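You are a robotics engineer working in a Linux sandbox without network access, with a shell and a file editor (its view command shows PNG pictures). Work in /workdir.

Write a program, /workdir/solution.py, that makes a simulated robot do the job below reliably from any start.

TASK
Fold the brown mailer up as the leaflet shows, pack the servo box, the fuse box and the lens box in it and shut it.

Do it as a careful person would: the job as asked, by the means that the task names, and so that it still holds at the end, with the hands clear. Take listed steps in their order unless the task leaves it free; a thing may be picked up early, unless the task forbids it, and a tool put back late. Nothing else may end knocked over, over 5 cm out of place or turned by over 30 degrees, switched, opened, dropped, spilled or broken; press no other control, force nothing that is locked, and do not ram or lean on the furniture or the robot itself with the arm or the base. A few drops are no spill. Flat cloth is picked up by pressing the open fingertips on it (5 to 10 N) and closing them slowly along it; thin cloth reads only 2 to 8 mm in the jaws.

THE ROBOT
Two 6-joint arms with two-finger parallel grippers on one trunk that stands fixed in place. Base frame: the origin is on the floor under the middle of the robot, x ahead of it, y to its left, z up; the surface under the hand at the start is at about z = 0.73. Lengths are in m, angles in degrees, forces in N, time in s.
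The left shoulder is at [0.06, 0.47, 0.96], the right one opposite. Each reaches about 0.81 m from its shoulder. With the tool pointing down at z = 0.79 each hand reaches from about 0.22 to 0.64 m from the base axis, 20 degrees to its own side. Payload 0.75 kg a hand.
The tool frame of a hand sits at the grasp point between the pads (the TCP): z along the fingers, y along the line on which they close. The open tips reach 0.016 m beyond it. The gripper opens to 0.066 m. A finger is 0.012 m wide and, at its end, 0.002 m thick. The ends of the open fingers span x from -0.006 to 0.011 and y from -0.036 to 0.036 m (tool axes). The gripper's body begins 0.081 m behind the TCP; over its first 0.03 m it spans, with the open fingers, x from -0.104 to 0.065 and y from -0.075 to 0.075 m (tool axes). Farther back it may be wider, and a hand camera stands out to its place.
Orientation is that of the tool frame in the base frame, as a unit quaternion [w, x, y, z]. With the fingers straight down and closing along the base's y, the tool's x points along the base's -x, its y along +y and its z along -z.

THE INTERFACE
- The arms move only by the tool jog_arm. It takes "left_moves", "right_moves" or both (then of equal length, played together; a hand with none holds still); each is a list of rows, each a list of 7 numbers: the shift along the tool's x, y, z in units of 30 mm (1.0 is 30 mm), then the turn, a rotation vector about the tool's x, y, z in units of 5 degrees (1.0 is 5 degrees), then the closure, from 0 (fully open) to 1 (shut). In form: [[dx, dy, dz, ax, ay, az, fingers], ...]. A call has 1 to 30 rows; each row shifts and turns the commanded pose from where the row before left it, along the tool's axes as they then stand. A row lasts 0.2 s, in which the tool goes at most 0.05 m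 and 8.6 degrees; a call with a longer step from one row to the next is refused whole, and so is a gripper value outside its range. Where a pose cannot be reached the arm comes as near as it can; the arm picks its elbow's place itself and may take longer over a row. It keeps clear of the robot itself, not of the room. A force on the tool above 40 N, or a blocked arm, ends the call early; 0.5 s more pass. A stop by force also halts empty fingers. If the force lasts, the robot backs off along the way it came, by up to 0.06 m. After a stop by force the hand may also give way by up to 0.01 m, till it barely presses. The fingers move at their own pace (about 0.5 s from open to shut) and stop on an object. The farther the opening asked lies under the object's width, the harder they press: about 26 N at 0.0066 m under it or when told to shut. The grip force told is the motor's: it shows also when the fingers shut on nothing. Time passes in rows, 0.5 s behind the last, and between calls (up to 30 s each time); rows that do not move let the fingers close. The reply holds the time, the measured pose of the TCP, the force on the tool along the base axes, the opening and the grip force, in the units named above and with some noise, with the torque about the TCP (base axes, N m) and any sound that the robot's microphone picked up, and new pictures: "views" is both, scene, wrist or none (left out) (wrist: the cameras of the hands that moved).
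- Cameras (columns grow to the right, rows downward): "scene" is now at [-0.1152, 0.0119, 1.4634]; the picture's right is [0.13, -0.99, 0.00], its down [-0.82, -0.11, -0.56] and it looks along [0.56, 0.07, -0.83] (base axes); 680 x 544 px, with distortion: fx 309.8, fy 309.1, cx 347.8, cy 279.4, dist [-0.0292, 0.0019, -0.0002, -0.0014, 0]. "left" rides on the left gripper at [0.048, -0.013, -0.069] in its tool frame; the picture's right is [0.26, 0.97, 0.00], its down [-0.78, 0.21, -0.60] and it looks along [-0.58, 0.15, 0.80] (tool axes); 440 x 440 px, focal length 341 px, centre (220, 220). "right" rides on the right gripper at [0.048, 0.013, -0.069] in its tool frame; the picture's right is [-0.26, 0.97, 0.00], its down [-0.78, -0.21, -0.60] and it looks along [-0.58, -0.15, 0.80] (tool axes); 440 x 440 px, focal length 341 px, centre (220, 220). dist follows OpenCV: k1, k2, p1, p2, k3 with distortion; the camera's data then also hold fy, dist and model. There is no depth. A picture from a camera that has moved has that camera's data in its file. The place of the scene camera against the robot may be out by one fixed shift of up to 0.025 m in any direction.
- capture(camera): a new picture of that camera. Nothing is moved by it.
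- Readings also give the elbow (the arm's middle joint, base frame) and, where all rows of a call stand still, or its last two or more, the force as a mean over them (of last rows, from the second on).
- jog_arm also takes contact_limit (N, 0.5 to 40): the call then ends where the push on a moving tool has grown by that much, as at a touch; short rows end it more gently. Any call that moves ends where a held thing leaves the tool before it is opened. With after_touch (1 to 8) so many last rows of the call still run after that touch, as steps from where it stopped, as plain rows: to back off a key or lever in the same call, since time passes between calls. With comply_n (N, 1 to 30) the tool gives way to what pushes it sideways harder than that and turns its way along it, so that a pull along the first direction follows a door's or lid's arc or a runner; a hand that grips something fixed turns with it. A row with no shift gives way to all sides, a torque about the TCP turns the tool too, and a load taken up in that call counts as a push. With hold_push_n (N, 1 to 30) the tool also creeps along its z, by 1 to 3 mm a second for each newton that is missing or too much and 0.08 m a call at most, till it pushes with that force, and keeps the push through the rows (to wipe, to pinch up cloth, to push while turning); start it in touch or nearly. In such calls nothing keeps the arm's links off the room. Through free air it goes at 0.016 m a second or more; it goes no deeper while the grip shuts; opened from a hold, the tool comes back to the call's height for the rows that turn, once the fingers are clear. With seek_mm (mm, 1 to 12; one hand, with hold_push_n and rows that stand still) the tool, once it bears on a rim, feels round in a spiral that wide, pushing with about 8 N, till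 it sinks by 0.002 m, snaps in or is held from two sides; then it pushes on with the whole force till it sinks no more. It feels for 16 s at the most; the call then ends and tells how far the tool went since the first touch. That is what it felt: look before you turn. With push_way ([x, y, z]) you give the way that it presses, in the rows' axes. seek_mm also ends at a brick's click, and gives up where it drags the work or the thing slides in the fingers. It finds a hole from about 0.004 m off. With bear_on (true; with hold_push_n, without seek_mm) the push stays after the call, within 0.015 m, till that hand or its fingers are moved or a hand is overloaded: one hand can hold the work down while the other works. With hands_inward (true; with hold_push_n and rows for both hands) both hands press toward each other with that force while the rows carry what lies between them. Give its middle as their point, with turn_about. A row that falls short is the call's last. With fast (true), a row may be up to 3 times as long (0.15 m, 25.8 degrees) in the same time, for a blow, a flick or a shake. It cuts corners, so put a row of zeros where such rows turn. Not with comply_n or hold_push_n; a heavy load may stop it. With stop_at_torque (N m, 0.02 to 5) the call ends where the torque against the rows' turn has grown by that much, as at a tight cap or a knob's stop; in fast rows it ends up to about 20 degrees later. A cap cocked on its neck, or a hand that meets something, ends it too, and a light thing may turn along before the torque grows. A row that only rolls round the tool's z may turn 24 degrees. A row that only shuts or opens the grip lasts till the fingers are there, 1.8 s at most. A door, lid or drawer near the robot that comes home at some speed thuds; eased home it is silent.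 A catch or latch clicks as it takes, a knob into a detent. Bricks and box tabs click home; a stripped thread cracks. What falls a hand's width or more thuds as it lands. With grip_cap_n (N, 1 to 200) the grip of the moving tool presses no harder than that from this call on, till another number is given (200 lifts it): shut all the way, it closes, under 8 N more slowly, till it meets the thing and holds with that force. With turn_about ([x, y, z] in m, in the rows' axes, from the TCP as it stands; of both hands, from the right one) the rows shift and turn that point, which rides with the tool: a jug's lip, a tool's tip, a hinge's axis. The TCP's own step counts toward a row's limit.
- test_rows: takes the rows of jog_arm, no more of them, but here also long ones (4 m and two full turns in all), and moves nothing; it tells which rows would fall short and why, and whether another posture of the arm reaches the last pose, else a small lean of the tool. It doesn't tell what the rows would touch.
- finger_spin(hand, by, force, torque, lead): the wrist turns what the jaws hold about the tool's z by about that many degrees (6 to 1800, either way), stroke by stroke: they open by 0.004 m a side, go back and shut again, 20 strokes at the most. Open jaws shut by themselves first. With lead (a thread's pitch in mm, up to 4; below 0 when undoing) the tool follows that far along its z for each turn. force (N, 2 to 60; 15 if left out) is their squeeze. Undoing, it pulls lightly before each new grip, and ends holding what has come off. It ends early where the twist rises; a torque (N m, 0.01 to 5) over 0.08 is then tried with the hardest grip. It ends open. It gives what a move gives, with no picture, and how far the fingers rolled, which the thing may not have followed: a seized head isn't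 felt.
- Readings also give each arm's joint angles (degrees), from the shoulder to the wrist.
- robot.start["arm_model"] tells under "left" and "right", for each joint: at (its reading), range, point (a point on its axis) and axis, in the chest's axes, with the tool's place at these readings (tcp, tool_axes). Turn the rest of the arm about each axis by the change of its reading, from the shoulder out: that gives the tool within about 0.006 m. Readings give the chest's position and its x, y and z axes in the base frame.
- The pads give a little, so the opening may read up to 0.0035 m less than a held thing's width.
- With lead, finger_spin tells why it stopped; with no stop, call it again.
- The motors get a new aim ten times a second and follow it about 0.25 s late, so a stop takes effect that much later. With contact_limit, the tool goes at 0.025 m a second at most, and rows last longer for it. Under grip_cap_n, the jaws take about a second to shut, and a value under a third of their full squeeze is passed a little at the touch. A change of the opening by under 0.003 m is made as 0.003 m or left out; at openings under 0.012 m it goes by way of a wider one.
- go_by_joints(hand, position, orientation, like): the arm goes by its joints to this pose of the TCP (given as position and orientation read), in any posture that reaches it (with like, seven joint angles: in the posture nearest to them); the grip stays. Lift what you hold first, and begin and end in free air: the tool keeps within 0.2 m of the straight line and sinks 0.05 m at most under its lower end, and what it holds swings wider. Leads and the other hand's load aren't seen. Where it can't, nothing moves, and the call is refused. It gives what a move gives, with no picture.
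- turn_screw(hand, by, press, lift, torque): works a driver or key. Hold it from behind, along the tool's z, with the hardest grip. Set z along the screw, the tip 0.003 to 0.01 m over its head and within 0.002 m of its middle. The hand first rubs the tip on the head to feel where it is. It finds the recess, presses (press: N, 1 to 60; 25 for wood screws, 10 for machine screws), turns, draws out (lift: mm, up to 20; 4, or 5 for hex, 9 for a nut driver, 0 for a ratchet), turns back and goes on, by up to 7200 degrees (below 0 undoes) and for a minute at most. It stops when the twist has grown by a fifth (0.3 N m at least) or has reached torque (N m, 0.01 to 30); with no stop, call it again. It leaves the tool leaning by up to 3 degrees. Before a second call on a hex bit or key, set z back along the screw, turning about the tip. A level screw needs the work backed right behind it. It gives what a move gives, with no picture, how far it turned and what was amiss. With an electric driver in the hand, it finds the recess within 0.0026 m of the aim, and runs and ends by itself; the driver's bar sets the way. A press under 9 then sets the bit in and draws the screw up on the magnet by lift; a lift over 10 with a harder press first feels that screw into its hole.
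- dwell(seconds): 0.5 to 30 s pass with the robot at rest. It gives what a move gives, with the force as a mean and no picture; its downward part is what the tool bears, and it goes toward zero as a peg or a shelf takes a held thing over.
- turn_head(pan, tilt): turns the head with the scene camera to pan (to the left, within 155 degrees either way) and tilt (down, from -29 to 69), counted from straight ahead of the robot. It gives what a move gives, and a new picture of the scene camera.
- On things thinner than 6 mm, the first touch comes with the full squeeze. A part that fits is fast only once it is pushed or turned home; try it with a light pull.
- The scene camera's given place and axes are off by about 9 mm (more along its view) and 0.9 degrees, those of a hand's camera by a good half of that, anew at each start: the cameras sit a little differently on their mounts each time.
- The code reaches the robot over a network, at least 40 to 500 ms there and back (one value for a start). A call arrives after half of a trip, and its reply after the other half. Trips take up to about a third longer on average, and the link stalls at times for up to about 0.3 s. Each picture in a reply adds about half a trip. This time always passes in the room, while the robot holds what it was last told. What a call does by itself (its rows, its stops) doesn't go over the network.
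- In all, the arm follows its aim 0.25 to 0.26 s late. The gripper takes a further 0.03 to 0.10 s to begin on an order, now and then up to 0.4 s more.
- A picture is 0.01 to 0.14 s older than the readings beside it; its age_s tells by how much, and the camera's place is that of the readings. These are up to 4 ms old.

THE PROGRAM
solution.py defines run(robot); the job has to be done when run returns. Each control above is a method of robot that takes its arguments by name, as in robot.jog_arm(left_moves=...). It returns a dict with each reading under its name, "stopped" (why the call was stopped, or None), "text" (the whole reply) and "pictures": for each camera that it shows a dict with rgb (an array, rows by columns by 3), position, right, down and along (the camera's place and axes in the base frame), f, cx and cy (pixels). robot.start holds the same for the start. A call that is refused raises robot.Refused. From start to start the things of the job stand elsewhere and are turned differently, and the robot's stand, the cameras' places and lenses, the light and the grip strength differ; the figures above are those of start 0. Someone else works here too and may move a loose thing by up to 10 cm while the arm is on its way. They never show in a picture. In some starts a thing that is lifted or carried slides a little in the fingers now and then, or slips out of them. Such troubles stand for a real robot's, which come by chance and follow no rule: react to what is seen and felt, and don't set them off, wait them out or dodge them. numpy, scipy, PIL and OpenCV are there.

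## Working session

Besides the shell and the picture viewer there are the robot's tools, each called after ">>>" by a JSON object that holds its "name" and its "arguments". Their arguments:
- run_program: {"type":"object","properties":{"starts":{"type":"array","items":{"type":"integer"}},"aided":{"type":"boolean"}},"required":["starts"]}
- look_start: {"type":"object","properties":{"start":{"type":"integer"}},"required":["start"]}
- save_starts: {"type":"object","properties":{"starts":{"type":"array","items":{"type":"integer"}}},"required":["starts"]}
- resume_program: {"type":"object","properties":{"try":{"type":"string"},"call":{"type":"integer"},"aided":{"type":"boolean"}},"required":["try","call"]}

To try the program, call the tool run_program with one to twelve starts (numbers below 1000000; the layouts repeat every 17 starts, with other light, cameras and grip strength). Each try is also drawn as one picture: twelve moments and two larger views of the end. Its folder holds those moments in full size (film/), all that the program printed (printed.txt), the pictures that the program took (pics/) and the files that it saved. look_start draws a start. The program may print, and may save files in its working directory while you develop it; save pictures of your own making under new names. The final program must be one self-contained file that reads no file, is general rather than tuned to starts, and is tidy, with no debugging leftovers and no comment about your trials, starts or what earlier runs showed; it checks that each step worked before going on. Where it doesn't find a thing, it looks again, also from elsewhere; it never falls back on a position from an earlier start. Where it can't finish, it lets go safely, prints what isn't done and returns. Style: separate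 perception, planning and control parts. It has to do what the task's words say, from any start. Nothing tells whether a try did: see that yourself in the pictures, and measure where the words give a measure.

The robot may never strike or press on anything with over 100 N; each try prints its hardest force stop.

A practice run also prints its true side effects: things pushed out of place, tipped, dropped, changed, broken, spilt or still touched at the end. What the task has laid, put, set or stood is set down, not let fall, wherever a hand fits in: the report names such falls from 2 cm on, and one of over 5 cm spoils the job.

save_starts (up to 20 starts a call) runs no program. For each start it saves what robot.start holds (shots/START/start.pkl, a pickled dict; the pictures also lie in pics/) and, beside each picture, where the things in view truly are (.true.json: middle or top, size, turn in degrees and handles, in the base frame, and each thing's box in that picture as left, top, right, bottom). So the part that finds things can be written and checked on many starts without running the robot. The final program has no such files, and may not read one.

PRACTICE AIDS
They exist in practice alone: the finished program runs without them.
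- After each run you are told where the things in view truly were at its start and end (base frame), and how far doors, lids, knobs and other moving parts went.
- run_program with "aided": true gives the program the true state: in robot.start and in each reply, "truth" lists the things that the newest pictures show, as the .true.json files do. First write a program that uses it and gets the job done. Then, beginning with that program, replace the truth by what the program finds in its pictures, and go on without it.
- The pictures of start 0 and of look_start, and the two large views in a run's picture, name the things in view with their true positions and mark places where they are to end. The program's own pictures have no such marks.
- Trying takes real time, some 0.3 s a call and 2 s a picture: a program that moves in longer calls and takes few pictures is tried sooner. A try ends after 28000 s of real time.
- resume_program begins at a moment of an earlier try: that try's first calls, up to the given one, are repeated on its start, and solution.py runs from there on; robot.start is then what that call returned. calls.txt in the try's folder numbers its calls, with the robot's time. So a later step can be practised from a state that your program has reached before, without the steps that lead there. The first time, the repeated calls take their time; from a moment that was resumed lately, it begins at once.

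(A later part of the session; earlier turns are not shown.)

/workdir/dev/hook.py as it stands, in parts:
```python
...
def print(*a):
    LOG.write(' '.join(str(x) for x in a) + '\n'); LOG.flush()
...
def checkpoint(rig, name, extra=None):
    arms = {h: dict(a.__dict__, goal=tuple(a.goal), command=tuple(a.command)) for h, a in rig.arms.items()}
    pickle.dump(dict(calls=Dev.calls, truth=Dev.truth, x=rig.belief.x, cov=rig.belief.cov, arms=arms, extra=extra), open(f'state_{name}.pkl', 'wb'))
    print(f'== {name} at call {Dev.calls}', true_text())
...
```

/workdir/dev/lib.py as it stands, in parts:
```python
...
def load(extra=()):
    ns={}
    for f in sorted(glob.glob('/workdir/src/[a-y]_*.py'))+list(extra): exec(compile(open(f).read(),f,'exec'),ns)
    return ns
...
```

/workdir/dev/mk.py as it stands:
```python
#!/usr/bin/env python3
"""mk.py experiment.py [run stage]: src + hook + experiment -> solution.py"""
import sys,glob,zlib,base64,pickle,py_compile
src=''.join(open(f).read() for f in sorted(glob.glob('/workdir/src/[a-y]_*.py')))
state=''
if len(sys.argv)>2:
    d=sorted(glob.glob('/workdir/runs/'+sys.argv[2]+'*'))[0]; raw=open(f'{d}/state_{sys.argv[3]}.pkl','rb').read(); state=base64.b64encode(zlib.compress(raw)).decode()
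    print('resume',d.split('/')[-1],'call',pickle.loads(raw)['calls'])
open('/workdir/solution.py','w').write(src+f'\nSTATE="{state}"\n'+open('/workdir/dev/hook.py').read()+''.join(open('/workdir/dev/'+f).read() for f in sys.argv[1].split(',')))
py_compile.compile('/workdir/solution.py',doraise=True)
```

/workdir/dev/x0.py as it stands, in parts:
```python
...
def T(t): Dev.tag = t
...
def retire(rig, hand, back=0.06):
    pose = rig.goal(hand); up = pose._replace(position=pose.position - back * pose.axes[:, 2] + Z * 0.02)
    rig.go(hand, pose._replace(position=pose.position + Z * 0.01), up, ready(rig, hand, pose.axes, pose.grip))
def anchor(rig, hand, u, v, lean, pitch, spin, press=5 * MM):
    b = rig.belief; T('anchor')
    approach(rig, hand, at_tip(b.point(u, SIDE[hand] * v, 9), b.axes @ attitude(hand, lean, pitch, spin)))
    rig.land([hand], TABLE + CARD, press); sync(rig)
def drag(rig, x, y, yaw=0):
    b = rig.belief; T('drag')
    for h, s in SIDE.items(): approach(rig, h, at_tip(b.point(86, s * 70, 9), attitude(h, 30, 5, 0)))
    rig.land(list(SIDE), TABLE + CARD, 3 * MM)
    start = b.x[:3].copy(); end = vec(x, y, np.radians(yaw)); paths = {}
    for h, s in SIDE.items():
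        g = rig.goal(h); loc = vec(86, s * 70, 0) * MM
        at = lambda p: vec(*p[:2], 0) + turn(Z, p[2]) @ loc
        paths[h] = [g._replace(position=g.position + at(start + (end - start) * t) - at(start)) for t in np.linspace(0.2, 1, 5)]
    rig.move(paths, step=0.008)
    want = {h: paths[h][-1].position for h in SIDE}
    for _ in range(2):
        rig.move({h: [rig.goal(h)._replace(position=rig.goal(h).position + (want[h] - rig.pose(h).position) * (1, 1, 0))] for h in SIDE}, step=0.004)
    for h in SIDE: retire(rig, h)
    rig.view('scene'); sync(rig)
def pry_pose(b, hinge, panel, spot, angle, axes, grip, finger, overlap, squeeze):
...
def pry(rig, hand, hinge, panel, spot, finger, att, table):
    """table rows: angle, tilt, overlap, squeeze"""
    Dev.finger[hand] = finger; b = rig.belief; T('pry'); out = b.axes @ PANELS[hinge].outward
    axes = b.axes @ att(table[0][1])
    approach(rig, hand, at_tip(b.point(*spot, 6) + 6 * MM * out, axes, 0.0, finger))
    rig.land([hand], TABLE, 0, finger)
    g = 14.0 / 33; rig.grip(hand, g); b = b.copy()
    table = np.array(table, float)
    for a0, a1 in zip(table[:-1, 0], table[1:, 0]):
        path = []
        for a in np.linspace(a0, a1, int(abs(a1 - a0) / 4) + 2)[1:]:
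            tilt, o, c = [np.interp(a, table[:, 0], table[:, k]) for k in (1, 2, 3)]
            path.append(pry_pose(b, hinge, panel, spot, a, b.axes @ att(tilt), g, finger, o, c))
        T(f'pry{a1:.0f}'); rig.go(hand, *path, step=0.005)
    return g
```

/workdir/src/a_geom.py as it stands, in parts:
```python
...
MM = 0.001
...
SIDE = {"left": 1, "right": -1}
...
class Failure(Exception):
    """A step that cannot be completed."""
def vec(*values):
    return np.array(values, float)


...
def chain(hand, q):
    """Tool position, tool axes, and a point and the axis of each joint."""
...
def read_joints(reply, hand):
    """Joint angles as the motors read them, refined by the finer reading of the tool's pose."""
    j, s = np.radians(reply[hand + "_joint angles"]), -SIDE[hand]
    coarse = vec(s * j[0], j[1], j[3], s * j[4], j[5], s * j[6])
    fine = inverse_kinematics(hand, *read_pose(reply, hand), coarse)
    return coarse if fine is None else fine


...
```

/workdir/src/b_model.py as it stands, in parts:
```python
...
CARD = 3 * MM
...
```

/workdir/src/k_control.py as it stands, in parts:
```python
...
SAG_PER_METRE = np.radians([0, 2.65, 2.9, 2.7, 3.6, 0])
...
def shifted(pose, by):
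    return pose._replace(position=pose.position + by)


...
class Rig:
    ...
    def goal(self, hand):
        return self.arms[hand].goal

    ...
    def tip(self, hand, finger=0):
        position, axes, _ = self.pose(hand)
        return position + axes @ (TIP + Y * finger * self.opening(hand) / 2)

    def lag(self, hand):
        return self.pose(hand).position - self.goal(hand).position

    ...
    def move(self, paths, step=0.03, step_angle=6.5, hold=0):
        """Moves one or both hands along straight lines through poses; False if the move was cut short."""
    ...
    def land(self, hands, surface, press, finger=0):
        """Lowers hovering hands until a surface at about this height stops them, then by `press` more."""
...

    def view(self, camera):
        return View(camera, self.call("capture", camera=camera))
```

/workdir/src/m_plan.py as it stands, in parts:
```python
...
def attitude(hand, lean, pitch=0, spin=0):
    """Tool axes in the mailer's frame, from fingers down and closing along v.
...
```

```bash
cd /workdir; cat dev/lib1.py dev/e1.py dev/e2.py; for r in 011 012 013 014; do echo == $r; ls runs/${r}_start4 | tr '\n' ' '; done; cut -c1-200 runs/014_start4/printed.txt | head -40
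```

```text
PLAY=np.radians([0.32,0.62,0.45,0.15,0.14,0.15])
class Rob(Rob):
    """moves in terms of the wanted reading; the joints' play is fed forward"""
    def __init__(s,robot,sync=True):
        super().__init__(robot)
        s.des={};s.q={};s.off={};s.trim={}
        for h in HANDS:
            if sync: s.cmd[h]=(s.cmd[h][0],DOWN,s.cmd[h][2])
            s.des[h]=s.cmd[h]; s.q[h]=ik(h,*s.cmd[h][:2],near=joints(h,s.r)); s.off[h]=np.zeros(6); s.trim[h]=np.zeros(3)
    def go(s,step=0.03,ang=6,settle=0,**kw):
        paths={h:kw.pop(h) for h in HANDS if h in kw}
        n=max(len(p) for p in paths.values())
        seq={h:[s.des[h]] for h in paths}
        for i in range(n):
            k=max(interp(seq[h][-1],paths[h][min(i,len(paths[h])-1)],step,ang) for h in paths)
            for h in paths:
                a=seq[h][-1];b=paths[h][min(i,len(paths[h])-1)]
                seq[h]+=[lerp(a,b,(j+1)/k) for j in range(k)]
        out={}
        for h in paths:
            out[h]=[]
            for p,R,g in seq[h][1:]:
                q=ik(h,p+s.trim[h],R,near=s.q[h])
                if q is None: raise RuntimeError(f'{h} cannot reach {p}')
                s.off[h]=np.clip(s.off[h]+6*(q-s.q[h]),-PLAY,PLAY); s.q[h]=q
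                out[h].append((*fk(h,q+s.off[h]),g))
            s.des[h]=seq[h][-1]
        views=kw.pop('views','none')
        r=s.move(step=0.049,ang=8.5,views='none' if settle else views,**out,**kw)
        for h in paths:
            if s.cmd[h][0] is not out[h][-1][0] and np.linalg.norm(s.cmd[h][0]-out[h][-1][0])>1e-6:
                s.des[h]=s.cmd[h]; s.off[h]=np.zeros(6); s.trim[h]=np.zeros(3); s.q[h]=ik(h,*s.cmd[h][:2],near=joints(h,s.r))
        if settle:
            for h in paths: s.trim[h]=s.trim[h]+s.des[h][0]-s.pose(h)[0]
            return s.go(settle=settle-1,views=views,tag='settle',**{h:[s.des[h]] for h in paths})
        return r
    def shift(s,h,d,g=None,**kw):
        p,R,g0=s.des[h]; return s.go(**{h:[(p+V(*d),R,g0 if g is None else g)]},**kw)
    def touch(s,h,press=0.0):
        for i in range(20):
            z0=s.pose(h)[0][2]; s.shift(h,(0,0,-0.003),tag='touch')
            if s.pose(h)[0][2]-s.des[h][0][2]>0.002 and z0-s.pose(h)[0][2]<0.0008: break
        s.shift(h,(0,0,s.pose(h)[0][2]-s.des[h][0][2]-press),tag='rest')
    def tipnow(s,h,f):
        p,R=s.pose(h); return p+R@V(0.002,f*s.r[h+'_gripper_width']/2,0.016)
def land(b,h,press):
    for i in range(30):
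        b.shift(h,(0,0,-0.002),tag='touch')
        if b.pose(h)[0][2]-b.des[h][0][2]>press: break
def run(robot):
    b=Rob(robot)
    W,Rm=b.frame()
    RL=Rm@rx(-30)@DOWN; RR=Rm@rx(8)@DOWN
    b.go(left=[tip(W(0,0.05,0.02),RL,1)],right=[tip(W(0,-0.228,0.02),RR,0,-1)],settle=1)
    b.go(left=[tip(W(0,0.05,0.005),RL,1)],right=[tip(W(0,-0.228,0.003),RR,0,-1)])
    land(b,'left',0.006)
    land(b,'right',0.003)
    for g in (0.1,0.2,0.3,0.4,0.5):
        b.shift('right',(0,0,0),g=g,tag='close',hold=2)
    b.cap('right')
    t0=b.des['right'][0]+RR@V(0.002,-0.033*(1-g),0.016)
    for a in range(3,31,3):
        d=0.11*V(0,1-np.cos(np.radians(a)),np.sin(np.radians(a)))
        b.go(right=[tip(t0+Rm@d,Rm@rx(8+1.2*a)@DOWN,g,-1)],tag=f'arc {a}',step=0.003)
    for v,z in ((-0.185,0.055),(-0.175,0.058),(-0.165,0.061),(-0.155,0.064)):
        b.go(right=[tip(W(0,v-0.004,z),Rm@rx(45)@DOWN,g,-1)],tag=f'carry {v}',step=0.003)
    b.cap('right')
    for v,z in ((-0.165,0.061),(-0.175,0.058),(-0.19,0.055),(-0.23,0.05)):
        b.go(right=[tip(W(0,v-0.004,z),Rm@rx(45)@DOWN,g,-1)],tag=f'release {v}',step=0.003)
    b.go(right=[tip(W(0,-0.23,0.012),Rm@rx(50)@DOWN,1)],views='wrist')
    W,Rm=b.frame()
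    R=Rm@rx(50)@DOWN
    b.go(right=[tip(W(0,-0.16,0.012),R,1),tip(W(0,-0.135,0.025),R,1)],step=0.008)
    for v,z,w in ((-0.097,0.04,0),(-0.097,0.04,10),(-0.097,0.04,0),(-0.075,0.037,0),(-0.06,0.025,0)):
        b.go(right=[tip(W(0,v,z),R,1)],step=0.006,tag=f'push {v}')
        if w: b.absorb(robot.dwell(seconds=w)); print('dwell',b.angles())
        b.go(right=[tip(W(0,-0.14,0.035),R,1)],step=0.01,tag='back')
        b.absorb(robot.dwell(seconds=5)); print('dwell',b.angles())
    b.absorb(robot.dwell(seconds=30)); print('dwell',b.angles())
    b.cap('scene')
    b.save()
CAM={'left':(V(0.048,-0.013,-0.069),V(-0.58,0.15,0.80)),'right':(V(0.048,0.013,-0.069),V(-0.58,-0.15,0.80))}
def run(robot):
    b=Rob(robot); rng=np.random.default_rng(3)
    W,Rm=b.frame()
    park={'left':(V(0.3,0.33,0.98),DOWN,0),'right':(V(0.3,-0.33,0.98),DOWN,0)}
    b.go(left=[park['left']],right=[park['right']],views='both')
    for h,s in (('left',1),('right',-1)):
        n=0
        while n<22:
            R=rx(-s*rng.uniform(-5,50))@ry(rng.uniform(-20,35))@rz(-s*rng.uniform(-30,120))@DOWN
            d=R@CAM[h][1]
            if d[2]>-0.55: continue
            tgt=W(rng.uniform(-0.07,0.2),s*rng.uniform(0.0,0.14),0)
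            dist=rng.uniform(0.14,0.3)
            p=tgt-d*dist-R@CAM[h][0]
            if p[2]<0.78 or (p-0.1*R[:,2])[0]<0.28: continue
            q=ik(h,p,R,near=b.q[h])
            if q is None or q[2]<0.6 or q[4]<0.3 or abs(q[3])>2.2 or abs(q[5])>2.6: continue
            mid=[lerp(b.des[h],(p,R,0),t) for t in np.linspace(0,1,12)]
            qs=[ik(h,m[0],m[1],near=b.q[h]) for m in mid]
            if any(x is None or x[4]<0.25 for x in qs): continue
            b.go(**{h:[(p,R,0)]},views='wrist',hold=1); n+=1
        p,R,g=b.des[h]
        robot.go_by_joints(hand=h,position=list(park[h][0]),orientation=R2q(DOWN))
    b.save()
== 011
calls.txt film film.png log.pkl log.txt pics printed.txt solution.py == 012
calls.txt film film.png log.pkl log.txt pics printed.txt solution.py == 013
calls.txt film film.png log.pkl log.txt pics printed.txt solution.py == 014
calls.txt film film.png log.pkl log.txt pics printed.txt solution.py 
```

```bash
cd /workdir; for r in 009 010 011 012; do echo == $r; wc -l runs/${r}_start4/log.txt; grep -E "close|arc" runs/${r}_start4/log.txt | cut -c1-190 | head -14; done
```

```text
== 009
24 runs/009_start4/log.txt
#13 arc 3 r:311.1,-129.7,756.3 e-0,0,-2 F4,5,-4 w66 M308,56,731,-89,t0 
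#14 arc 6 r:310.9,-130.2,765.2 e-0,1,-1 F3,6,-4 w66 M308,56,731,-89,t0 
#15 arc 9 r:311.6,-131.2,773.1 e0,1,-1 F4,6,-4 w66 M308,56,731,-89,t0 
#16 arc 12 r:311.2,-132.2,781.4 e-0,2,-1 F4,6,-4 w66 M308,56,731,-89,t0 
#17 arc 15 r:311.0,-133.3,789.7 e-0,1,-0 F4,6,-3 w66 M308,56,731,-89,t0 
#18 arc 18 r:311.5,-134.2,796.7 e0,1,-0 F4,4,-4 w66 M308,56,731,-89,t0 
#19 arc 21 r:311.5,-133.5,804.4 e0,3,0 F4,4,-3 w66 M308,56,731,-89,t0 
#20 arc 24 r:312.3,-134.7,810.2 e1,2,-1 F5,4,-4 w66 M308,56,731,-89,t0 
#21 arc 27 r:311.9,-134.6,816.7 e0,2,-0 F0,2,3 w66 M308,56,731,-89,t0 
#22 arc 30 r:311.2,-134.6,822.0 e-0,2,-1 F-0,1,4 w66 M308,56,731,-89,t0 
== 010
28 runs/010_start4/log.txt
#12 close r:313.1,-134.9,751.2 e2,1,0 F2,2,-4 w59 M308,56,731,-89,t0 
#13 close r:313.9,-134.4,752.7 e2,2,2 F1,3,-4 w53 M308,56,731,-89,t0 
#14 close r:313.9,-134.3,752.9 e2,2,2 F2,3,-3 w46 M308,56,731,-89,t0 
#15 close r:313.9,-134.3,753.0 e2,2,2 F1,3,-4 w40 M308,56,731,-89,t0 
#17 arc 3 r:312.3,-135.8,757.5 e1,2,-0 F4,6,-4 w40 M308,56,731,-89,t0 
#18 arc 6 r:311.6,-136.6,764.4 e0,2,-0 F4,6,-5 w40 M308,56,731,-89,t0 
#19 arc 9 r:311.9,-137.2,771.2 e0,2,-0 F3,5,-4 w40 M308,56,731,-89,t0 
#20 arc 12 r:311.8,-137.8,777.4 e0,1,-0 F4,4,-4 w40 M308,56,731,-89,t0 
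#21 arc 15 r:310.7,-137.4,784.8 e-1,2,1 F4,4,-3 w40 M308,56,731,-89,t0 
#22 arc 18 r:311.0,-136.9,790.3 e-0,2,0 F5,4,-4 w40 M308,56,731,-89,t0 
#23 arc 21 r:312.3,-136.7,795.8 e1,2,-0 F4,5,-4 w40 M308,55,731,-89,t0 
#24 arc 24 r:311.7,-135.8,802.2 e0,2,1 F3,5,-3 w40 M308,55,731,-89,t0 
#25 arc 27 r:312.7,-134.2,808.3 e1,3,1 F3,3,-3 w40 M308,55,731,-89,t0 
#26 arc 30 r:312.7,-133.9,814.2 e1,2,2 F1,2,2 w40 M308,55,731,-89,t0 
== 011
29 runs/011_start4/log.txt
#12 close r:313.0,-137.3,749.2 e2,0,4 F-2,-4,17 w60 M308,56,731,-89,t0 
#13 close r:313.4,-138.8,748.8 e2,-1,3 F-5,-7,17 w54 M308,56,731,-89,t0 
#14 close r:313.7,-139.7,748.4 e2,-2,3 F-4,-7,14 w47 M309,55,731,-89,t0 
#15 close r:314.1,-140.2,748.0 e3,-3,3 F-3,-7,12 w41 M309,55,731,-89,t0 
#16 close r:314.4,-142.4,747.5 e3,-5,2 F-5,-10,14 w34 M309,56,731,-89,t0 
#18 arc 3 r:313.5,-144.1,749.4 e2,-6,-3 F5,2,-4 w33 M309,56,731,-89,t0 row=1
#19 arc 6 r:313.2,-145.0,755.1 e2,-6,-3 F4,3,-5 w33 M309,55,731,-89,t0 riw=1 row=2 rwt=1
#20 arc 9 r:312.4,-145.6,761.7 e1,-6,-3 F3,1,-4 w34 M309,55,731,-89,t0 riw=2 row=3 rwt=3
#21 arc 12 r:312.2,-146.0,767.6 e1,-6,-4 F4,0,-4 w34 M309,55,731,-89,t0 riw=4 row=4 rwt=5
#22 arc 15 r:312.3,-145.7,774.0 e1,-6,-3 F2,0,-3 w34 M309,55,731,-89,t0 riw=7 row=4 rwt=7
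#23 arc 18 r:312.2,-144.7,780.9 e1,-5,-2 F3,-0,-2 w34 M309,56,731,-89,t0 riw=10 row=4 rwt=11
#24 arc 21 r:312.5,-142.8,787.5 e1,-4,-2 F3,-1,-3 w34 M310,56,731,-89,t0 riw=14 row=4 rwt=14
#25 arc 24 r:312.7,-141.3,793.4 e1,-3,-1 F2,-0,-3 w33 M310,56,731,-89,t0 riw=15 row=6 rwt=16
#26 arc 27 r:312.1,-139.9,798.8 e1,-2,-1 F2,-1,-2 w33 M310,56,731,-89,t0 riw=15 row=7 rwt=18
== 012
55 runs/012_start4/log.txt
#12 close r:312.9,-137.5,749.2 e1,-0,4 F-2,-5,16 w60 M308,56,731,-89,t0 
#13 close r:313.0,-138.9,748.9 e2,-1,3 F-4,-6,16 w54 M308,56,731,-89,t0 
#14 close r:313.6,-139.5,748.2 e2,-2,3 F-4,-6,13 w47 M308,56,731,-89,t0 
#15 close r:314.0,-139.9,747.9 e3,-2,2 F-3,-6,13 w41 M308,56,731,-89,t0 
#16 close r:314.4,-142.3,747.5 e3,-5,2 F-5,-10,14 w34 M309,56,731,-89,t0 
#18 arc 3 r:313.5,-144.0,749.4 e2,-6,-3 F5,2,-4 w33 M309,56,731,-89,t0 row=1
#19 arc 6 r:313.2,-144.9,755.2 e2,-6,-3 F4,2,-5 w33 M309,56,731,-89,t0 riw=1 row=2 rwt=1
#20 arc 9 r:312.4,-145.5,761.3 e1,-6,-4 F2,1,-5 w33 M309,56,731,-89,t0 riw=2 row=3 rwt=3
#21 arc 12 r:312.0,-145.9,767.3 e1,-6,-4 F3,0,-4 w33 M309,56,731,-89,t0 riw=4 row=4 rwt=5
#22 arc 15 r:312.2,-145.7,774.0 e1,-6,-3 F3,0,-3 w33 M309,56,731,-89,t0 riw=7 row=4 rwt=7
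#23 arc 18 r:311.9,-144.8,780.3 e0,-5,-3 F2,-1,-2 w33 M309,56,731,-89,t0 riw=10 row=4 rwt=10
#24 arc 21 r:312.5,-143.4,787.0 e1,-4,-2 F2,0,-2 w33 M309,56,731,-89,t0 riw=12 row=5 rwt=13
#25 arc 24 r:312.7,-141.9,792.8 e1,-3,-2 F2,-1,-3 w33 M310,56,731,-89,t0 riw=14 row=6 rwt=14
#26 arc 27 r:312.1,-139.9,799.5 e1,-2,-1 F1,-1,-2 w33 M310,56,731,-89,t0 riw=15 row=8 rwt=17
```

```bash
cd /workdir; python3 - <<'E'
p='src/k_control.py'; s=open(p).read()
a=s.index('    def land('); b=s.index('    def view(')
s=s[:a]+'''    def land(self, hands, surface, force, finger=0):
        """Lowers hovering hands till a surface at about this height stops them and they bear on it with a force."""
        sinking, idle = list(hands), {hand: self.force(hand)[2] for hand in hands}
        drops = {hand: max(1.5 * MM, self.tip(hand, finger)[2] - surface - 2.5 * MM) for hand in hands}
        for _ in range(14):
            heights = {hand: self.tip(hand, finger)[2] for hand in sinking}
            self.move({hand: [shifted(self.goal(hand), -Z * drops[hand])] for hand in sinking}, step=3 * MM)
            for hand in list(sinking):
                height = self.tip(hand, finger)[2]
                if heights[hand] - height > 0.5 * drops[hand] or height > surface + 5 * MM:
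                    idle[hand], drops[hand] = self.force(hand)[2], max(1.5 * MM, height - surface - 1.5 * MM)
                    continue
                missing = force - (self.force(hand)[2] - idle[hand])
                drops[hand] = max(1.5, missing / 1.6) * MM
                if missing < 1:
                    sinking.remove(hand)
            if not sinking:
                return
        raise Failure("a hand found nothing to rest on")

'''+s[b:]
s=s.replace('''    def lag(self, hand):''','''    def force(self, hand):
        return vec(*self.reply[hand + "_contact_force"])

    def lag(self, hand):''')
open(p,'w').write(s)
p='dev/x0.py'; s=open(p).read()
s=s.replace("press=5 * MM","press=16").replace("TABLE + CARD, 3 * MM)","TABLE + CARD, 5)").replace("TABLE, 0, finger)","TABLE, 4, finger)")
s=s.replace("g = 14.0 / 33;","g = (6 + table[0][3]) / 33;").replace("    for h in SIDE: retire(rig, h)\n","    for h in SIDE: retire(rig, h)\n")
open(p,'w').write(s)
E
cat > dev/x1.py <<'E'
def main(rig, extra):
    anchor(rig, 'left', 180, 40, 35, 0, 0); checkpoint(rig, 'AN')
    g = pry(rig, 'right', 'right wing', 'right wing', (184, -132.4), -1, lambda t: attitude('right', t, 0, 0), [(0, 4, 0, 15), (4, 4, 0, 15), (8, 5, 0, 15), (12, 8, 0, 15), (18, 12, 0, 15), (25, 20, 0, 14), (32, 35, 0, 13), (38, 50, 0, 10), (40, 52, 22, 0)])
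    rig.view('right')
E
python3 dev/mk.py x0.py,x1.py 021 A
```

```text
resume 021_start4 call 41
```

>>> {"name": "resume_program", "arguments": {"try": "021_start4", "call": 41, "aided": true}}

```text
start 4: the program ran to its end; ended at 97 s after 24 calls; force stops 0; side effects: mailer lid is still touched; picture: runs/022_start4/film.png
truly, at the start (base frame, m): brown mailer middle [0.306, 0.06, 0.731], turned -89.0 degrees; servo box middle [0.438, -0.231, 0.739], turned -18.0 degrees; brown mailer inside top [0.31, 0.06, 0.733], turned -89.0 degrees; fuse box middle [0.296, 0.344, 0.739], turned -11.0 degrees; lens box middle [0.403, 0.298, 0.739], turned 87.0 degrees; brown mailer right outer wall middle [0.307, -0.063, 0.731], turned to -0.0 degrees (shut 90.0, open 0.0); brown mailer right wall top middle [0.307, -0.096, 0.731], turned to 0.0 degrees (shut 90.0, open 0.0); brown mailer right back ear middle [0.392, -0.054, 0.731], turned to 0.0 degrees (shut 90.0, open 0.0); brown mailer right inner wall middle [0.308, -0.129, 0.731], turned to 0.0 degrees (shut 90.0, open 0.0); brown mailer left back ear middle [0.39, 0.175, 0.731], turned to 0.0 degrees (shut 90.0, open 0.0); brown mailer right front ear middle [0.222, -0.056, 0.731], turned to -0.0 degrees (shut 90.0, open 0.0); brown mailer left inner wall middle [0.304, 0.248, 0.731], turned to 0.0 degrees (shut 90.0, open 0.0); brown mailer left wall top middle [0.305, 0.215, 0.731], turned to 0.0 degrees (shut 90.0, open 0.0); brown mailer right lid wing middle [0.478, -0.043, 0.731], turned to 0.0 degrees (shut 90.0, open 0.0); brown mailer back wall middle [0.392, 0.06, 0.731], turned to -0.0 degrees (shut 90.0, open 0.0); brown mailer left outer wall middle [0.305, 0.183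, 0.731], turned to -0.0 degrees (shut 90.0, open 0.0)
truly, at the end (base frame, m): brown mailer middle [0.308, 0.027, 0.732], turned -88.0 degrees; servo box middle [0.438, -0.231, 0.739], turned -18.0 degrees; brown mailer inside top [0.312, 0.027, 0.733], turned -88.0 degrees; fuse box middle [0.296, 0.344, 0.739], turned -11.0 degrees; lens box middle [0.403, 0.298, 0.739], turned 87.0 degrees; brown mailer right lid wing middle [0.482, -0.072, 0.732], turned to 1.2 degrees (shut 90.0, open 0.0); brown mailer lid middle [0.478, 0.032, 0.731], turned to 0.0 degrees (shut 90.0, open 0.0); brown mailer left lid wing middle [0.476, 0.135, 0.732], turned to 0.5 degrees (shut 90.0, open 0.0); brown mailer tuck flap middle [0.559, 0.034, 0.732], turned to 0.4 degrees (shut 90.0, open 0.0); brown mailer right back ear middle [0.396, -0.086, 0.732], turned to 0.2 degrees (shut 90.0, open 0.0); brown mailer back wall middle [0.394, 0.029, 0.732], turned to -0.1 degrees (shut 90.0, open 0.0); brown mailer left back ear middle [0.389, 0.144, 0.732], turned to 0.1 degrees (shut 90.0, open 0.0); brown mailer right outer wall middle [0.312, -0.096, 0.732], turned to 0.0 degrees (shut 90.0, open 0.0); brown mailer right wall top middle [0.313, -0.129, 0.732], turned to -0.0 degrees (shut 90.0, open 0.0); brown mailer right inner wall middle [0.314, -0.161, 0.732], turned to -0.0 degrees (shut 90.0, open 0.0); brown mailer left outer wall middle [0.304, 0.15, 0.732], turned to 0.0 degrees (shut 90.0, open 0.0)
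truly, parts that move: brown mailer right outer wall turns from 90 (shut) to 0 (open) degrees: -0 at the start, -0 to -0 on the way, 0 at the end; brown mailer right wall top turns from 90 (shut) to 0 (open) degrees: 0 at the start, 0 to 0 on the way, -0 at the end; brown mailer right back ear turns from 90 (shut) to 0 (open) degrees: 0 at the start, 0 to 0.2 on the way, 0.2 at the end; brown mailer right inner wall turns from 90 (shut) to 0 (open) degrees: 0 at the start, 0 to 0 on the way, -0 at the end; brown mailer left back ear turns from 90 (shut) to 0 (open) degrees: 0 at the start, 0 to 0.1 on the way, 0.1 at the end; brown mailer right front ear turns from 90 (shut) to 0 (open) degrees: -0 at the start, -0 to -0 on the way, 0 at the end; brown mailer left inner wall turns from 90 (shut) to 0 (open) degrees: 0 at the start, 0 to 0 on the way, -0 at the end; brown mailer left wall top turns from 90 (shut) to 0 (open) degrees: 0 at the start, 0 to 0 on the way, -0 at the end
```

```bash
cd /workdir; dev/L
```

```text
/workdir/runs/022_start4
#42 anchor l:181,37,12 e1,-3,3 F-6,5,4 w0 M298,35,732,0,t0 
#43 anchor l:182,36,6 e2,-3,4 F-7,4,3 w0 M298,35,732,0,t0 
#44 anchor l:182,36,4 e2,-4,4 F-6,4,4 w0 M298,35,732,0,t0 
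#45 anchor l:182,36,4 e2,-4,5 F-6,4,6 w0 M298,35,732,0,t0 
#46 anchor l:185,33,4 e4,-7,14 F-8,6,12 w0 M300,33,732,0,t0 
#47 anchor l:187,31,4 e6,-9,18 F-8,7,14 w0 M302,31,732,0,t0 
#48 anchor l:188,30,4 e7,-10,21 F-9,8,18 w0 M303,30,732,0,t0 
#49 anchor l:188,30,4 e7,-10,23 F-8,8,19 w0 M303,30,732,0,t0 
== AN at call 49 M303,30,732,0,t0 
#50 pry r:187,-137,10 e3,2,5 F-8,-8,2 w66 M303,29,732,0,t0 
#51 pry r:188,-135,3 e4,3,5 F-6,-7,4 w66 M303,29,732,0,t0 
#52 pry r:188,-136,1 e4,3,4 F-8,-7,2 w66 M304,29,732,0,t0 
#53 pry r:188,-135,-0 e4,3,5 F-6,-7,3 w66 M304,29,732,0,t0 
#54 pry r:188,-135,-0 e4,3,7 F-7,-8,5 w66 M304,29,732,0,t0 
#55 pry r:188,-135,-0 e4,3,9 F-9,-9,7 w66 M304,29,732,0,t0 
#56 pry r:197,-129,1 e13,-9,8 F-2,-6,9 w28 M308,27,732,2,t0 
#57 pry4 r:196,-129,4 e12,-11,1 F14,7,-4 w25 M308,27,732,2,t0 rw=4
#58 pry8 r:194,-129,5 e10,-11,-1 F12,8,-5 w25 M308,27,732,2,t0 rw=4
#59 pry12 r:188,-120,8 e4,-3,0 F11,8,-4 w24 M308,27,732,2,t0 rw=1
#60 pry18 r:185,-117,12 e1,-1,1 F10,8,-4 w24 M308,27,732,2,t0 rw=1
#61 pry25 r:186,-117,16 e2,-1,0 F9,8,-4 w24 M308,27,732,2,t0 rw=1
#62 pry32 r:185,-115,20 e1,-1,-0 F8,6,-5 w24 M308,27,732,2,t0 rw=1
#63 pry38 r:185,-115,27 e1,-0,1 F1,1,3 w24 M308,27,732,2,t0 rw=1
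#64 pry40 r:187,-104,22 e3,0,3 F-6,-4,4 w24 M308,27,732,2,t0 rw=1
#65 pry40 M308,27,732,2,t0 rw=1 right
```

```bash
cd /workdir; cat > dev/stiff.py <<'E'
import sys; sys.path.insert(0,'/workdir/dev')
from lib import *
rows=[]
for r in sys.argv[1:]:
    for d in glob.glob(f'/workdir/runs/{r}*'):
        for e in pickle.load(open(d+'/log.pkl','rb')):
            for h,(j,sl,tr) in e['arms'].items():
                R=e['reply']
                if R['stopped'] or 'short' in R['text']: continue
                q=read_joints(R,h); tool,axes,piv,dirs=chain(h,j)
                lever=(dirs*np.cross(tool-0.12*axes[:,2]-piv,-Z)).sum(1)
                cmd=j+sl-SAG_PER_METRE*lever
                if np.abs(q-j).max()>0.1: continue
                tool,axes,piv,dirs=chain(h,q)
                tau=(dirs*(np.cross(tool-piv,vec(*R[h+'_contact_force']))+vec(*R[h+'_wrist_torque']))).sum(1)
                rows.append((q-cmd,tau,lever,q-j,sl))
D,Tq,Lv,E,S=[np.array(x) for x in zip(*rows)]
print(len(D))
for k in range(6):
    A=np.c_[Tq[:,k],Lv[:,k],np.ones(len(D))]; c,*_=np.linalg.lstsq(A,D[:,k],rcond=None)
    print(k,'K',round(1/c[0],1),'sag deg/m',round(np.degrees(c[1]),2),'off',round(np.degrees(c[2]),2),'res deg',np.degrees((A@c-D[:,k]).std()).round(3),'tau sd',Tq[:,k].std().round(2),'d sd',np.degrees(D[:,k].std()).round(2))
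E
python3 dev/stiff.py 020 021 022
```

```text
130
0 K 247.8 sag deg/m 0.0 off -0.02 res deg 0.35 tau sd 0.63 d sd 0.38
1 K 194.4 sag deg/m 1.94 off 0.17 res deg 0.685 tau sd 1.56 d sd 0.83
2 K 312.3 sag deg/m -1.87 off 0.72 res deg 0.276 tau sd 1.9 d sd 0.45
3 K 143.6 sag deg/m 10.69 off -0.08 res deg 0.313 tau sd 0.27 d sd 0.42
4 K 1578.0 sag deg/m 15.14 off 0.25 res deg 0.275 tau sd 1.51 d sd 0.32
5 K 14.5 sag deg/m 0.0 off -0.01 res deg 0.391 tau sd 0.05 d sd 0.44
```

```bash
cd /workdir; cat > dev/stiff.py <<'E'
import sys; sys.path.insert(0,'/workdir/dev')
from lib import *
rows=[]
for r in sys.argv[1:]:
    for d in glob.glob(f'/workdir/runs/{r}*'):
        for e in pickle.load(open(d+'/log.pkl','rb')):
            for h,(j,sl,tr) in e['arms'].items():
                R=e['reply']
                if R['stopped'] or 'short' in R['text']: continue
                q=read_joints(R,h); tool,axes,piv,dirs=chain(h,j)
                lever=(dirs*np.cross(tool-0.12*axes[:,2]-piv,-Z)).sum(1)
                cmd=j+sl-SAG_PER_METRE*lever
                if np.abs(q-j).max()>0.1: continue
                tool,axes,piv,dirs=chain(h,q)
                J=np.vstack([np.cross(dirs,tool-piv).T,dirs.T])
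                rows.append((q-cmd,np.r_[R[h+'_contact_force'],R[h+'_wrist_torque']],lever,J,e['n'],h))
D,W,Lv,J,N,H=[np.array(x) for x in zip(*rows)]
Ji=np.linalg.inv(np.transpose(J,(0,2,1)))
A=np.concatenate([Ji*D[:,None,:],Ji*Lv[:,None,:]],2)
for name,sl in (('F',slice(0,3)),('T',slice(3,6))):
    a=A[:,sl].reshape(-1,12); y=W[:,sl].ravel(); c,*_=np.linalg.lstsq(a,y,rcond=None); print(name,c,(a@c-y).std(),y.std())
for i in range(len(D)-22,len(D)): print(N[i],H[i][0],np.degrees(D[i]).round(2),(J[i][:3].T@W[i,:3]).round(2),W[i,3:])
E
python3 dev/stiff.py 020 021 022
```

```text
F [ 56.227 135.695  17.902 -13.426 -43.077  11.091  -0.     -6.498  -1.06   -0.392  -0.408   0.   ] 2.1821786417024147 5.590386131030404
T [ 0.302 -0.241 -2.072  0.996  5.442  1.533  0.     1.517  1.575  3.298  3.762 -0.   ] 0.05684045300533345 0.07214848812865378
43 l [ 0.12  0.57  0.71  0.26  0.19 -0.33] [-1.01 -0.04  2.06  0.24  1.47  0.  ] [ 0.04  0.06 -0.03]
44 l [ 0.1   0.59  0.62  0.32  0.21 -0.42] [-0.75 -0.29  1.75  0.22  1.31  0.  ] [ 0.04  0.08 -0.02]
45 l [ 0.07  0.5   0.49  0.51  0.34 -0.69] [-0.59 -1.46  1.09  0.08  1.26  0.  ] [ 0.02  0.12 -0.06]
46 l [ 0.06 -0.3   0.48  0.13  0.48 -0.56] [-0.35 -4.94 -0.22 -0.24  1.54  0.  ] [ 0.    0.17 -0.09]
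47 l [ 0.05 -0.53  0.17 -0.12  0.62 -0.57] [-0.34 -5.75 -0.4  -0.3   1.7  -0.  ] [ 0.    0.18 -0.05]
48 l [ 0.11 -0.82  0.16 -0.39  0.76 -0.43] [-0.29 -7.81 -1.33 -0.54  1.8  -0.  ] [ 0.    0.26 -0.12]
49 l [ 0.11 -0.98  0.13 -0.22  0.87 -0.65] [ 0.2  -8.39 -1.71 -0.56  1.66 -0.  ] [-0.04  0.27 -0.18]
50 r [-0.41  0.82  0.33 -0.05  0.69  0.25] [-0.35  0.96  2.71 -0.13  2.25 -0.  ] [-0.09  0.04 -0.02]
51 r [-0.34  0.72  0.46 -0.13  0.24  0.37] [-0.34 -0.09  1.79 -0.12  1.83 -0.  ] [-0.01  0.1  -0.06]
52 r [-0.34  0.83  0.36 -0.14  0.39  0.38] [0.25 0.84 2.5  0.06 2.09 0.  ] [-0.02  0.08 -0.05]
53 r [-0.35  0.69  0.46 -0.04  0.19  0.23] [-0.61 -0.06  1.65 -0.2   1.67 -0.  ] [-0.04  0.1  -0.08]
54 r [-0.35  0.5   0.45 -0.04  0.39  0.23] [-0.33 -0.63  1.75 -0.11  2.05 -0.  ] [-0.06  0.06 -0.05]
55 r [-0.35  0.34  0.48 -0.04  0.52  0.24] [-0.54 -1.59  1.68 -0.17  2.44 -0.  ] [-0.18  0.13 -0.1 ]
56 r [-1.61  0.4   0.51 -0.73  0.89  0.04] [-2.16 -3.95 -0.88 -0.67  1.02 -0.  ] [-0.02  0.19  0.08]
57 r [-1.65  2.62 -0.07 -0.86  0.26 -0.09] [-2.43 -0.75 -3.36 -0.76 -3.    0.  ] [ 0.05 -0.06  0.12]
58 r [-0.92  2.92 -0.81 -0.98  1.16  0.34] [-1.39 -0.2  -3.   -0.42 -2.86 -0.  ] [-0.13 -0.05  0.01]
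59 r [-0.14  2.33  0.15 -0.37  0.06  0.51] [-0.57 -0.32 -2.97 -0.1  -2.6   0.  ] [-0.1   0.04 -0.04]
60 r [ 0.27  2.44 -0.24 -0.5   0.56  0.45] [-0.54 -0.15 -2.99 -0.02 -2.56  0.  ] [-0.04  0.03 -0.04]
61 r [ 0.18  2.38 -0.24 -0.7   0.44  0.38] [-0.14  0.08 -2.7   0.21 -2.15 -0.  ] [-0.09  0.02 -0.01]
62 r [ 0.31  2.21  0.1  -0.65 -0.1   0.32] [-0.28  0.8  -1.98  0.3  -1.58 -0.  ] [-0.03  0.07  0.02]
63 r [ 0.3   0.5  -0.04 -0.77 -0.35  0.51] [ 0.16 -1.67 -1.16  0.39  0.06  0.  ] [-0.1  -0.04 -0.08]
64 r [-0.48  0.59  0.78 -0.4  -0.06  0.28] [ 0.75 -0.91  1.28 -0.31  1.22 -0.  ] [-0.13 -0.04 -0.04]
```

```bash
cd /workdir; sed -n 26,55p runs/012_start4/log.txt | cut -c1-150; cat runs/013_start4/log.txt | tail -22 | cut -c1-150
```

```text
#26 arc 27 r:312.1,-139.9,799.5 e1,-2,-1 F1,-1,-2 w33 M310,56,731,-89,t0 riw=15 row=8 rwt=17
#27 arc 30 r:311.9,-137.8,804.8 e0,-2,-0 F2,-0,0 w33 M310,56,731,-89,t0 riw=14 row=10 rwt=21
#28 insert r:324.5,-135.0,780.2 e13,-17,-4 F-4,-19,11 w34 M316,68,731,-87,t0 riw=10 rwt=18
#29 pinch r:309.8,-114.7,783.4 e-1,3,-0 F-3,-3,3 w0 M317,75,731,-86,t0 riw=2 rwt=12
#30 row 30 r:331.7,-105.6,798.3 e-0,2,-1 F-4,-3,2 w0 M317,75,731,-86,t0 riw=2 rwt=12
#31 row 45 r:330.0,-85.7,818.6 e-0,1,-2 F-1,-0,-4 w0 M317,75,731,-86,t0 riw=2 rwt=12
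#32 row 60 r:327.9,-60.8,832.8 e-1,1,-3 F-4,-7,1 w0 M317,75,731,-86,t0 riw=2 rwt=12
#33 row 75 r:326.2,-32.7,840.7 e-0,1,-3 F-4,-8,1 w0 M317,75,731,-86,t0 riw=2 rwt=12
#34 open r:327.2,-32.6,840.7 e1,1,-3 F-3,-5,1 w66 M318,75,731,-86,t0 riw=2 rwt=12
#35 up r:327.4,-31.7,876.2 e1,2,-7 F1,0,-3 w66 M318,74,731,-86,t0 riw=2 rwt=12
#36 out r:329.1,-152.0,881.4 e3,2,-2 F4,6,-2 w0 M318,74,731,-86,t0 riw=2 rwt=12
#37  r:329.9,-105.9,773.8 e-2,1,-1 F1,1,3 w0 M318,74,731,-86,t0 riw=2 rwt=12
#38 push -0.097 r:327.2,-32.5,777.8 e1,1,-2 F-4,-6,3 w0 M318,74,731,-86,t0 riw=2 rwt=12
#39 back r:328.2,-74.8,772.3 e-1,2,-3 F4,5,-4 w0 M318,74,731,-86,t0 riw=2 rwt=12
dwell M318,74,731,-86,t0 riw=2 rwt=12
#40 push -0.097 r:327.4,-33.0,777.5 e1,1,-3 F-4,-5,3 w0 M318,74,731,-86,t0 riw=2 rwt=12
dwell M318,74,731,-86,t0 riw=2 rwt=12
#41 back r:329.0,-75.1,772.4 e-1,2,-3 F4,5,-5 w0 M318,74,731,-86,t0 riw=2 rwt=12
dwell M318,73,731,-86,t0 riw=2 rwt=12
#42 push -0.097 r:327.8,-33.6,776.8 e1,0,-3 F-4,-5,3 w0 M318,73,731,-86,t0 riw=2 rwt=12
#43 back r:328.7,-74.7,771.4 e-1,2,-4 F4,4,-4 w0 M318,73,731,-86,t0 riw=2 rwt=12
dwell M318,73,731,-86,t0 riw=2 rwt=12
#44 push -0.075 r:325.9,-11.3,772.6 e1,1,-5 F-3,-5,3 w0 M318,73,731,-86,t0 riw=2 rwt=12
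#45 back r:329.6,-75.1,771.9 e-0,2,-3 F3,4,-5 w0 M318,73,731,-86,t0 riw=2 rwt=12
dwell M318,73,731,-86,t0 riw=2 rwt=12
#46 push -0.06 r:325.2,2.7,761.1 e1,-0,-4 F-4,-5,4 w0 M318,73,731,-86,t0 riw=2 rwt=12
#47 back r:330.0,-76.1,770.5 e0,1,-5 F4,4,-6 w0 M318,73,731,-86,t0 riw=2 rwt=12
dwell M318,73,731,-86,t0 riw=2 rwt=12
dwell M317,72,731,-86,t0 riw=2 rwt=12
#48 cap scene M317,72,731,-86,t0 riw=2 rwt=12
#35 release -0.19 r:311.1,-130.1,834.1 e-0,3,1 F5,5,-4 w33 M310,55,731,-89,t0 riw=-2 rwt=9
#36 release -0.23 r:311.9,-169.9,835.0 e-0,4,2 F4,3,-4 w33 M310,55,731,-89,t0 riw=-2 rwt=9
#37  r:312.9,-178.4,761.7 e1,4,1 F-4,-0,4 w0 M310,55,731,-89,t0 riw=-2 rwt=9
#38  r:315.5,-123.8,761.3 e0,3,1 F-3,-4,3 w0 M310,55,731,-89,t0 riw=-2 rwt=9
#39 push -0.097 r:314.8,-51.5,779.1 e1,3,-1 F-3,-4,3 w0 M310,55,731,-89,t0 riw=-2 rwt=9
#40 back r:314.0,-93.9,774.5 e-1,3,-1 F4,4,-6 w0 M310,55,731,-89,t0 riw=-2 rwt=9
dwell M311,55,731,-89,t0 riw=-2 rwt=9
#41 push -0.097 r:314.8,-51.7,779.9 e1,3,-0 F-4,-4,2 w0 M311,55,731,-89,t0 riw=-2 rwt=9
dwell M311,55,731,-89,t0 riw=-2 rwt=9
#42 back r:315.1,-94.8,774.1 e0,2,-1 F3,4,-4 w0 M311,55,731,-89,t0 riw=-2 rwt=9
dwell M311,55,731,-89,t0 riw=-2 rwt=9
#43 push -0.097 r:314.6,-52.2,778.0 e1,2,-2 F-4,-4,2 w0 M311,55,731,-89,t0 riw=-2 rwt=9
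#44 back r:314.4,-94.1,773.3 e-0,3,-2 F4,4,-6 w0 M311,55,731,-89,t0 riw=-2 rwt=9
dwell M311,55,731,-89,t0 riw=-2 rwt=9
#45 push -0.075 r:314.2,-30.3,773.9 e1,2,-3 F-3,-4,3 w0 M311,55,731,-89,t0 riw=-2 rwt=9
#46 back r:315.3,-94.8,773.6 e1,2,-2 F3,4,-5 w0 M311,55,731,-89,t0 riw=-2 rwt=9
dwell M311,54,731,-89,t0 riw=-2 rwt=9
#47 push -0.06 r:315.0,-16.1,762.7 e2,1,-3 F-4,-4,4 w0 M311,54,731,-89,t0 riw=-2 rwt=9
#48 back r:315.7,-95.1,773.0 e1,2,-2 F4,5,-6 w0 M311,54,731,-89,t0 riw=-2 rwt=9
dwell M311,54,731,-89,t0 riw=-2 rwt=9
dwell M311,54,731,-89,t0 riw=-1 rwt=9
#49 cap scene M311,54,731,-89,t0 riw=-1 rwt=9
```

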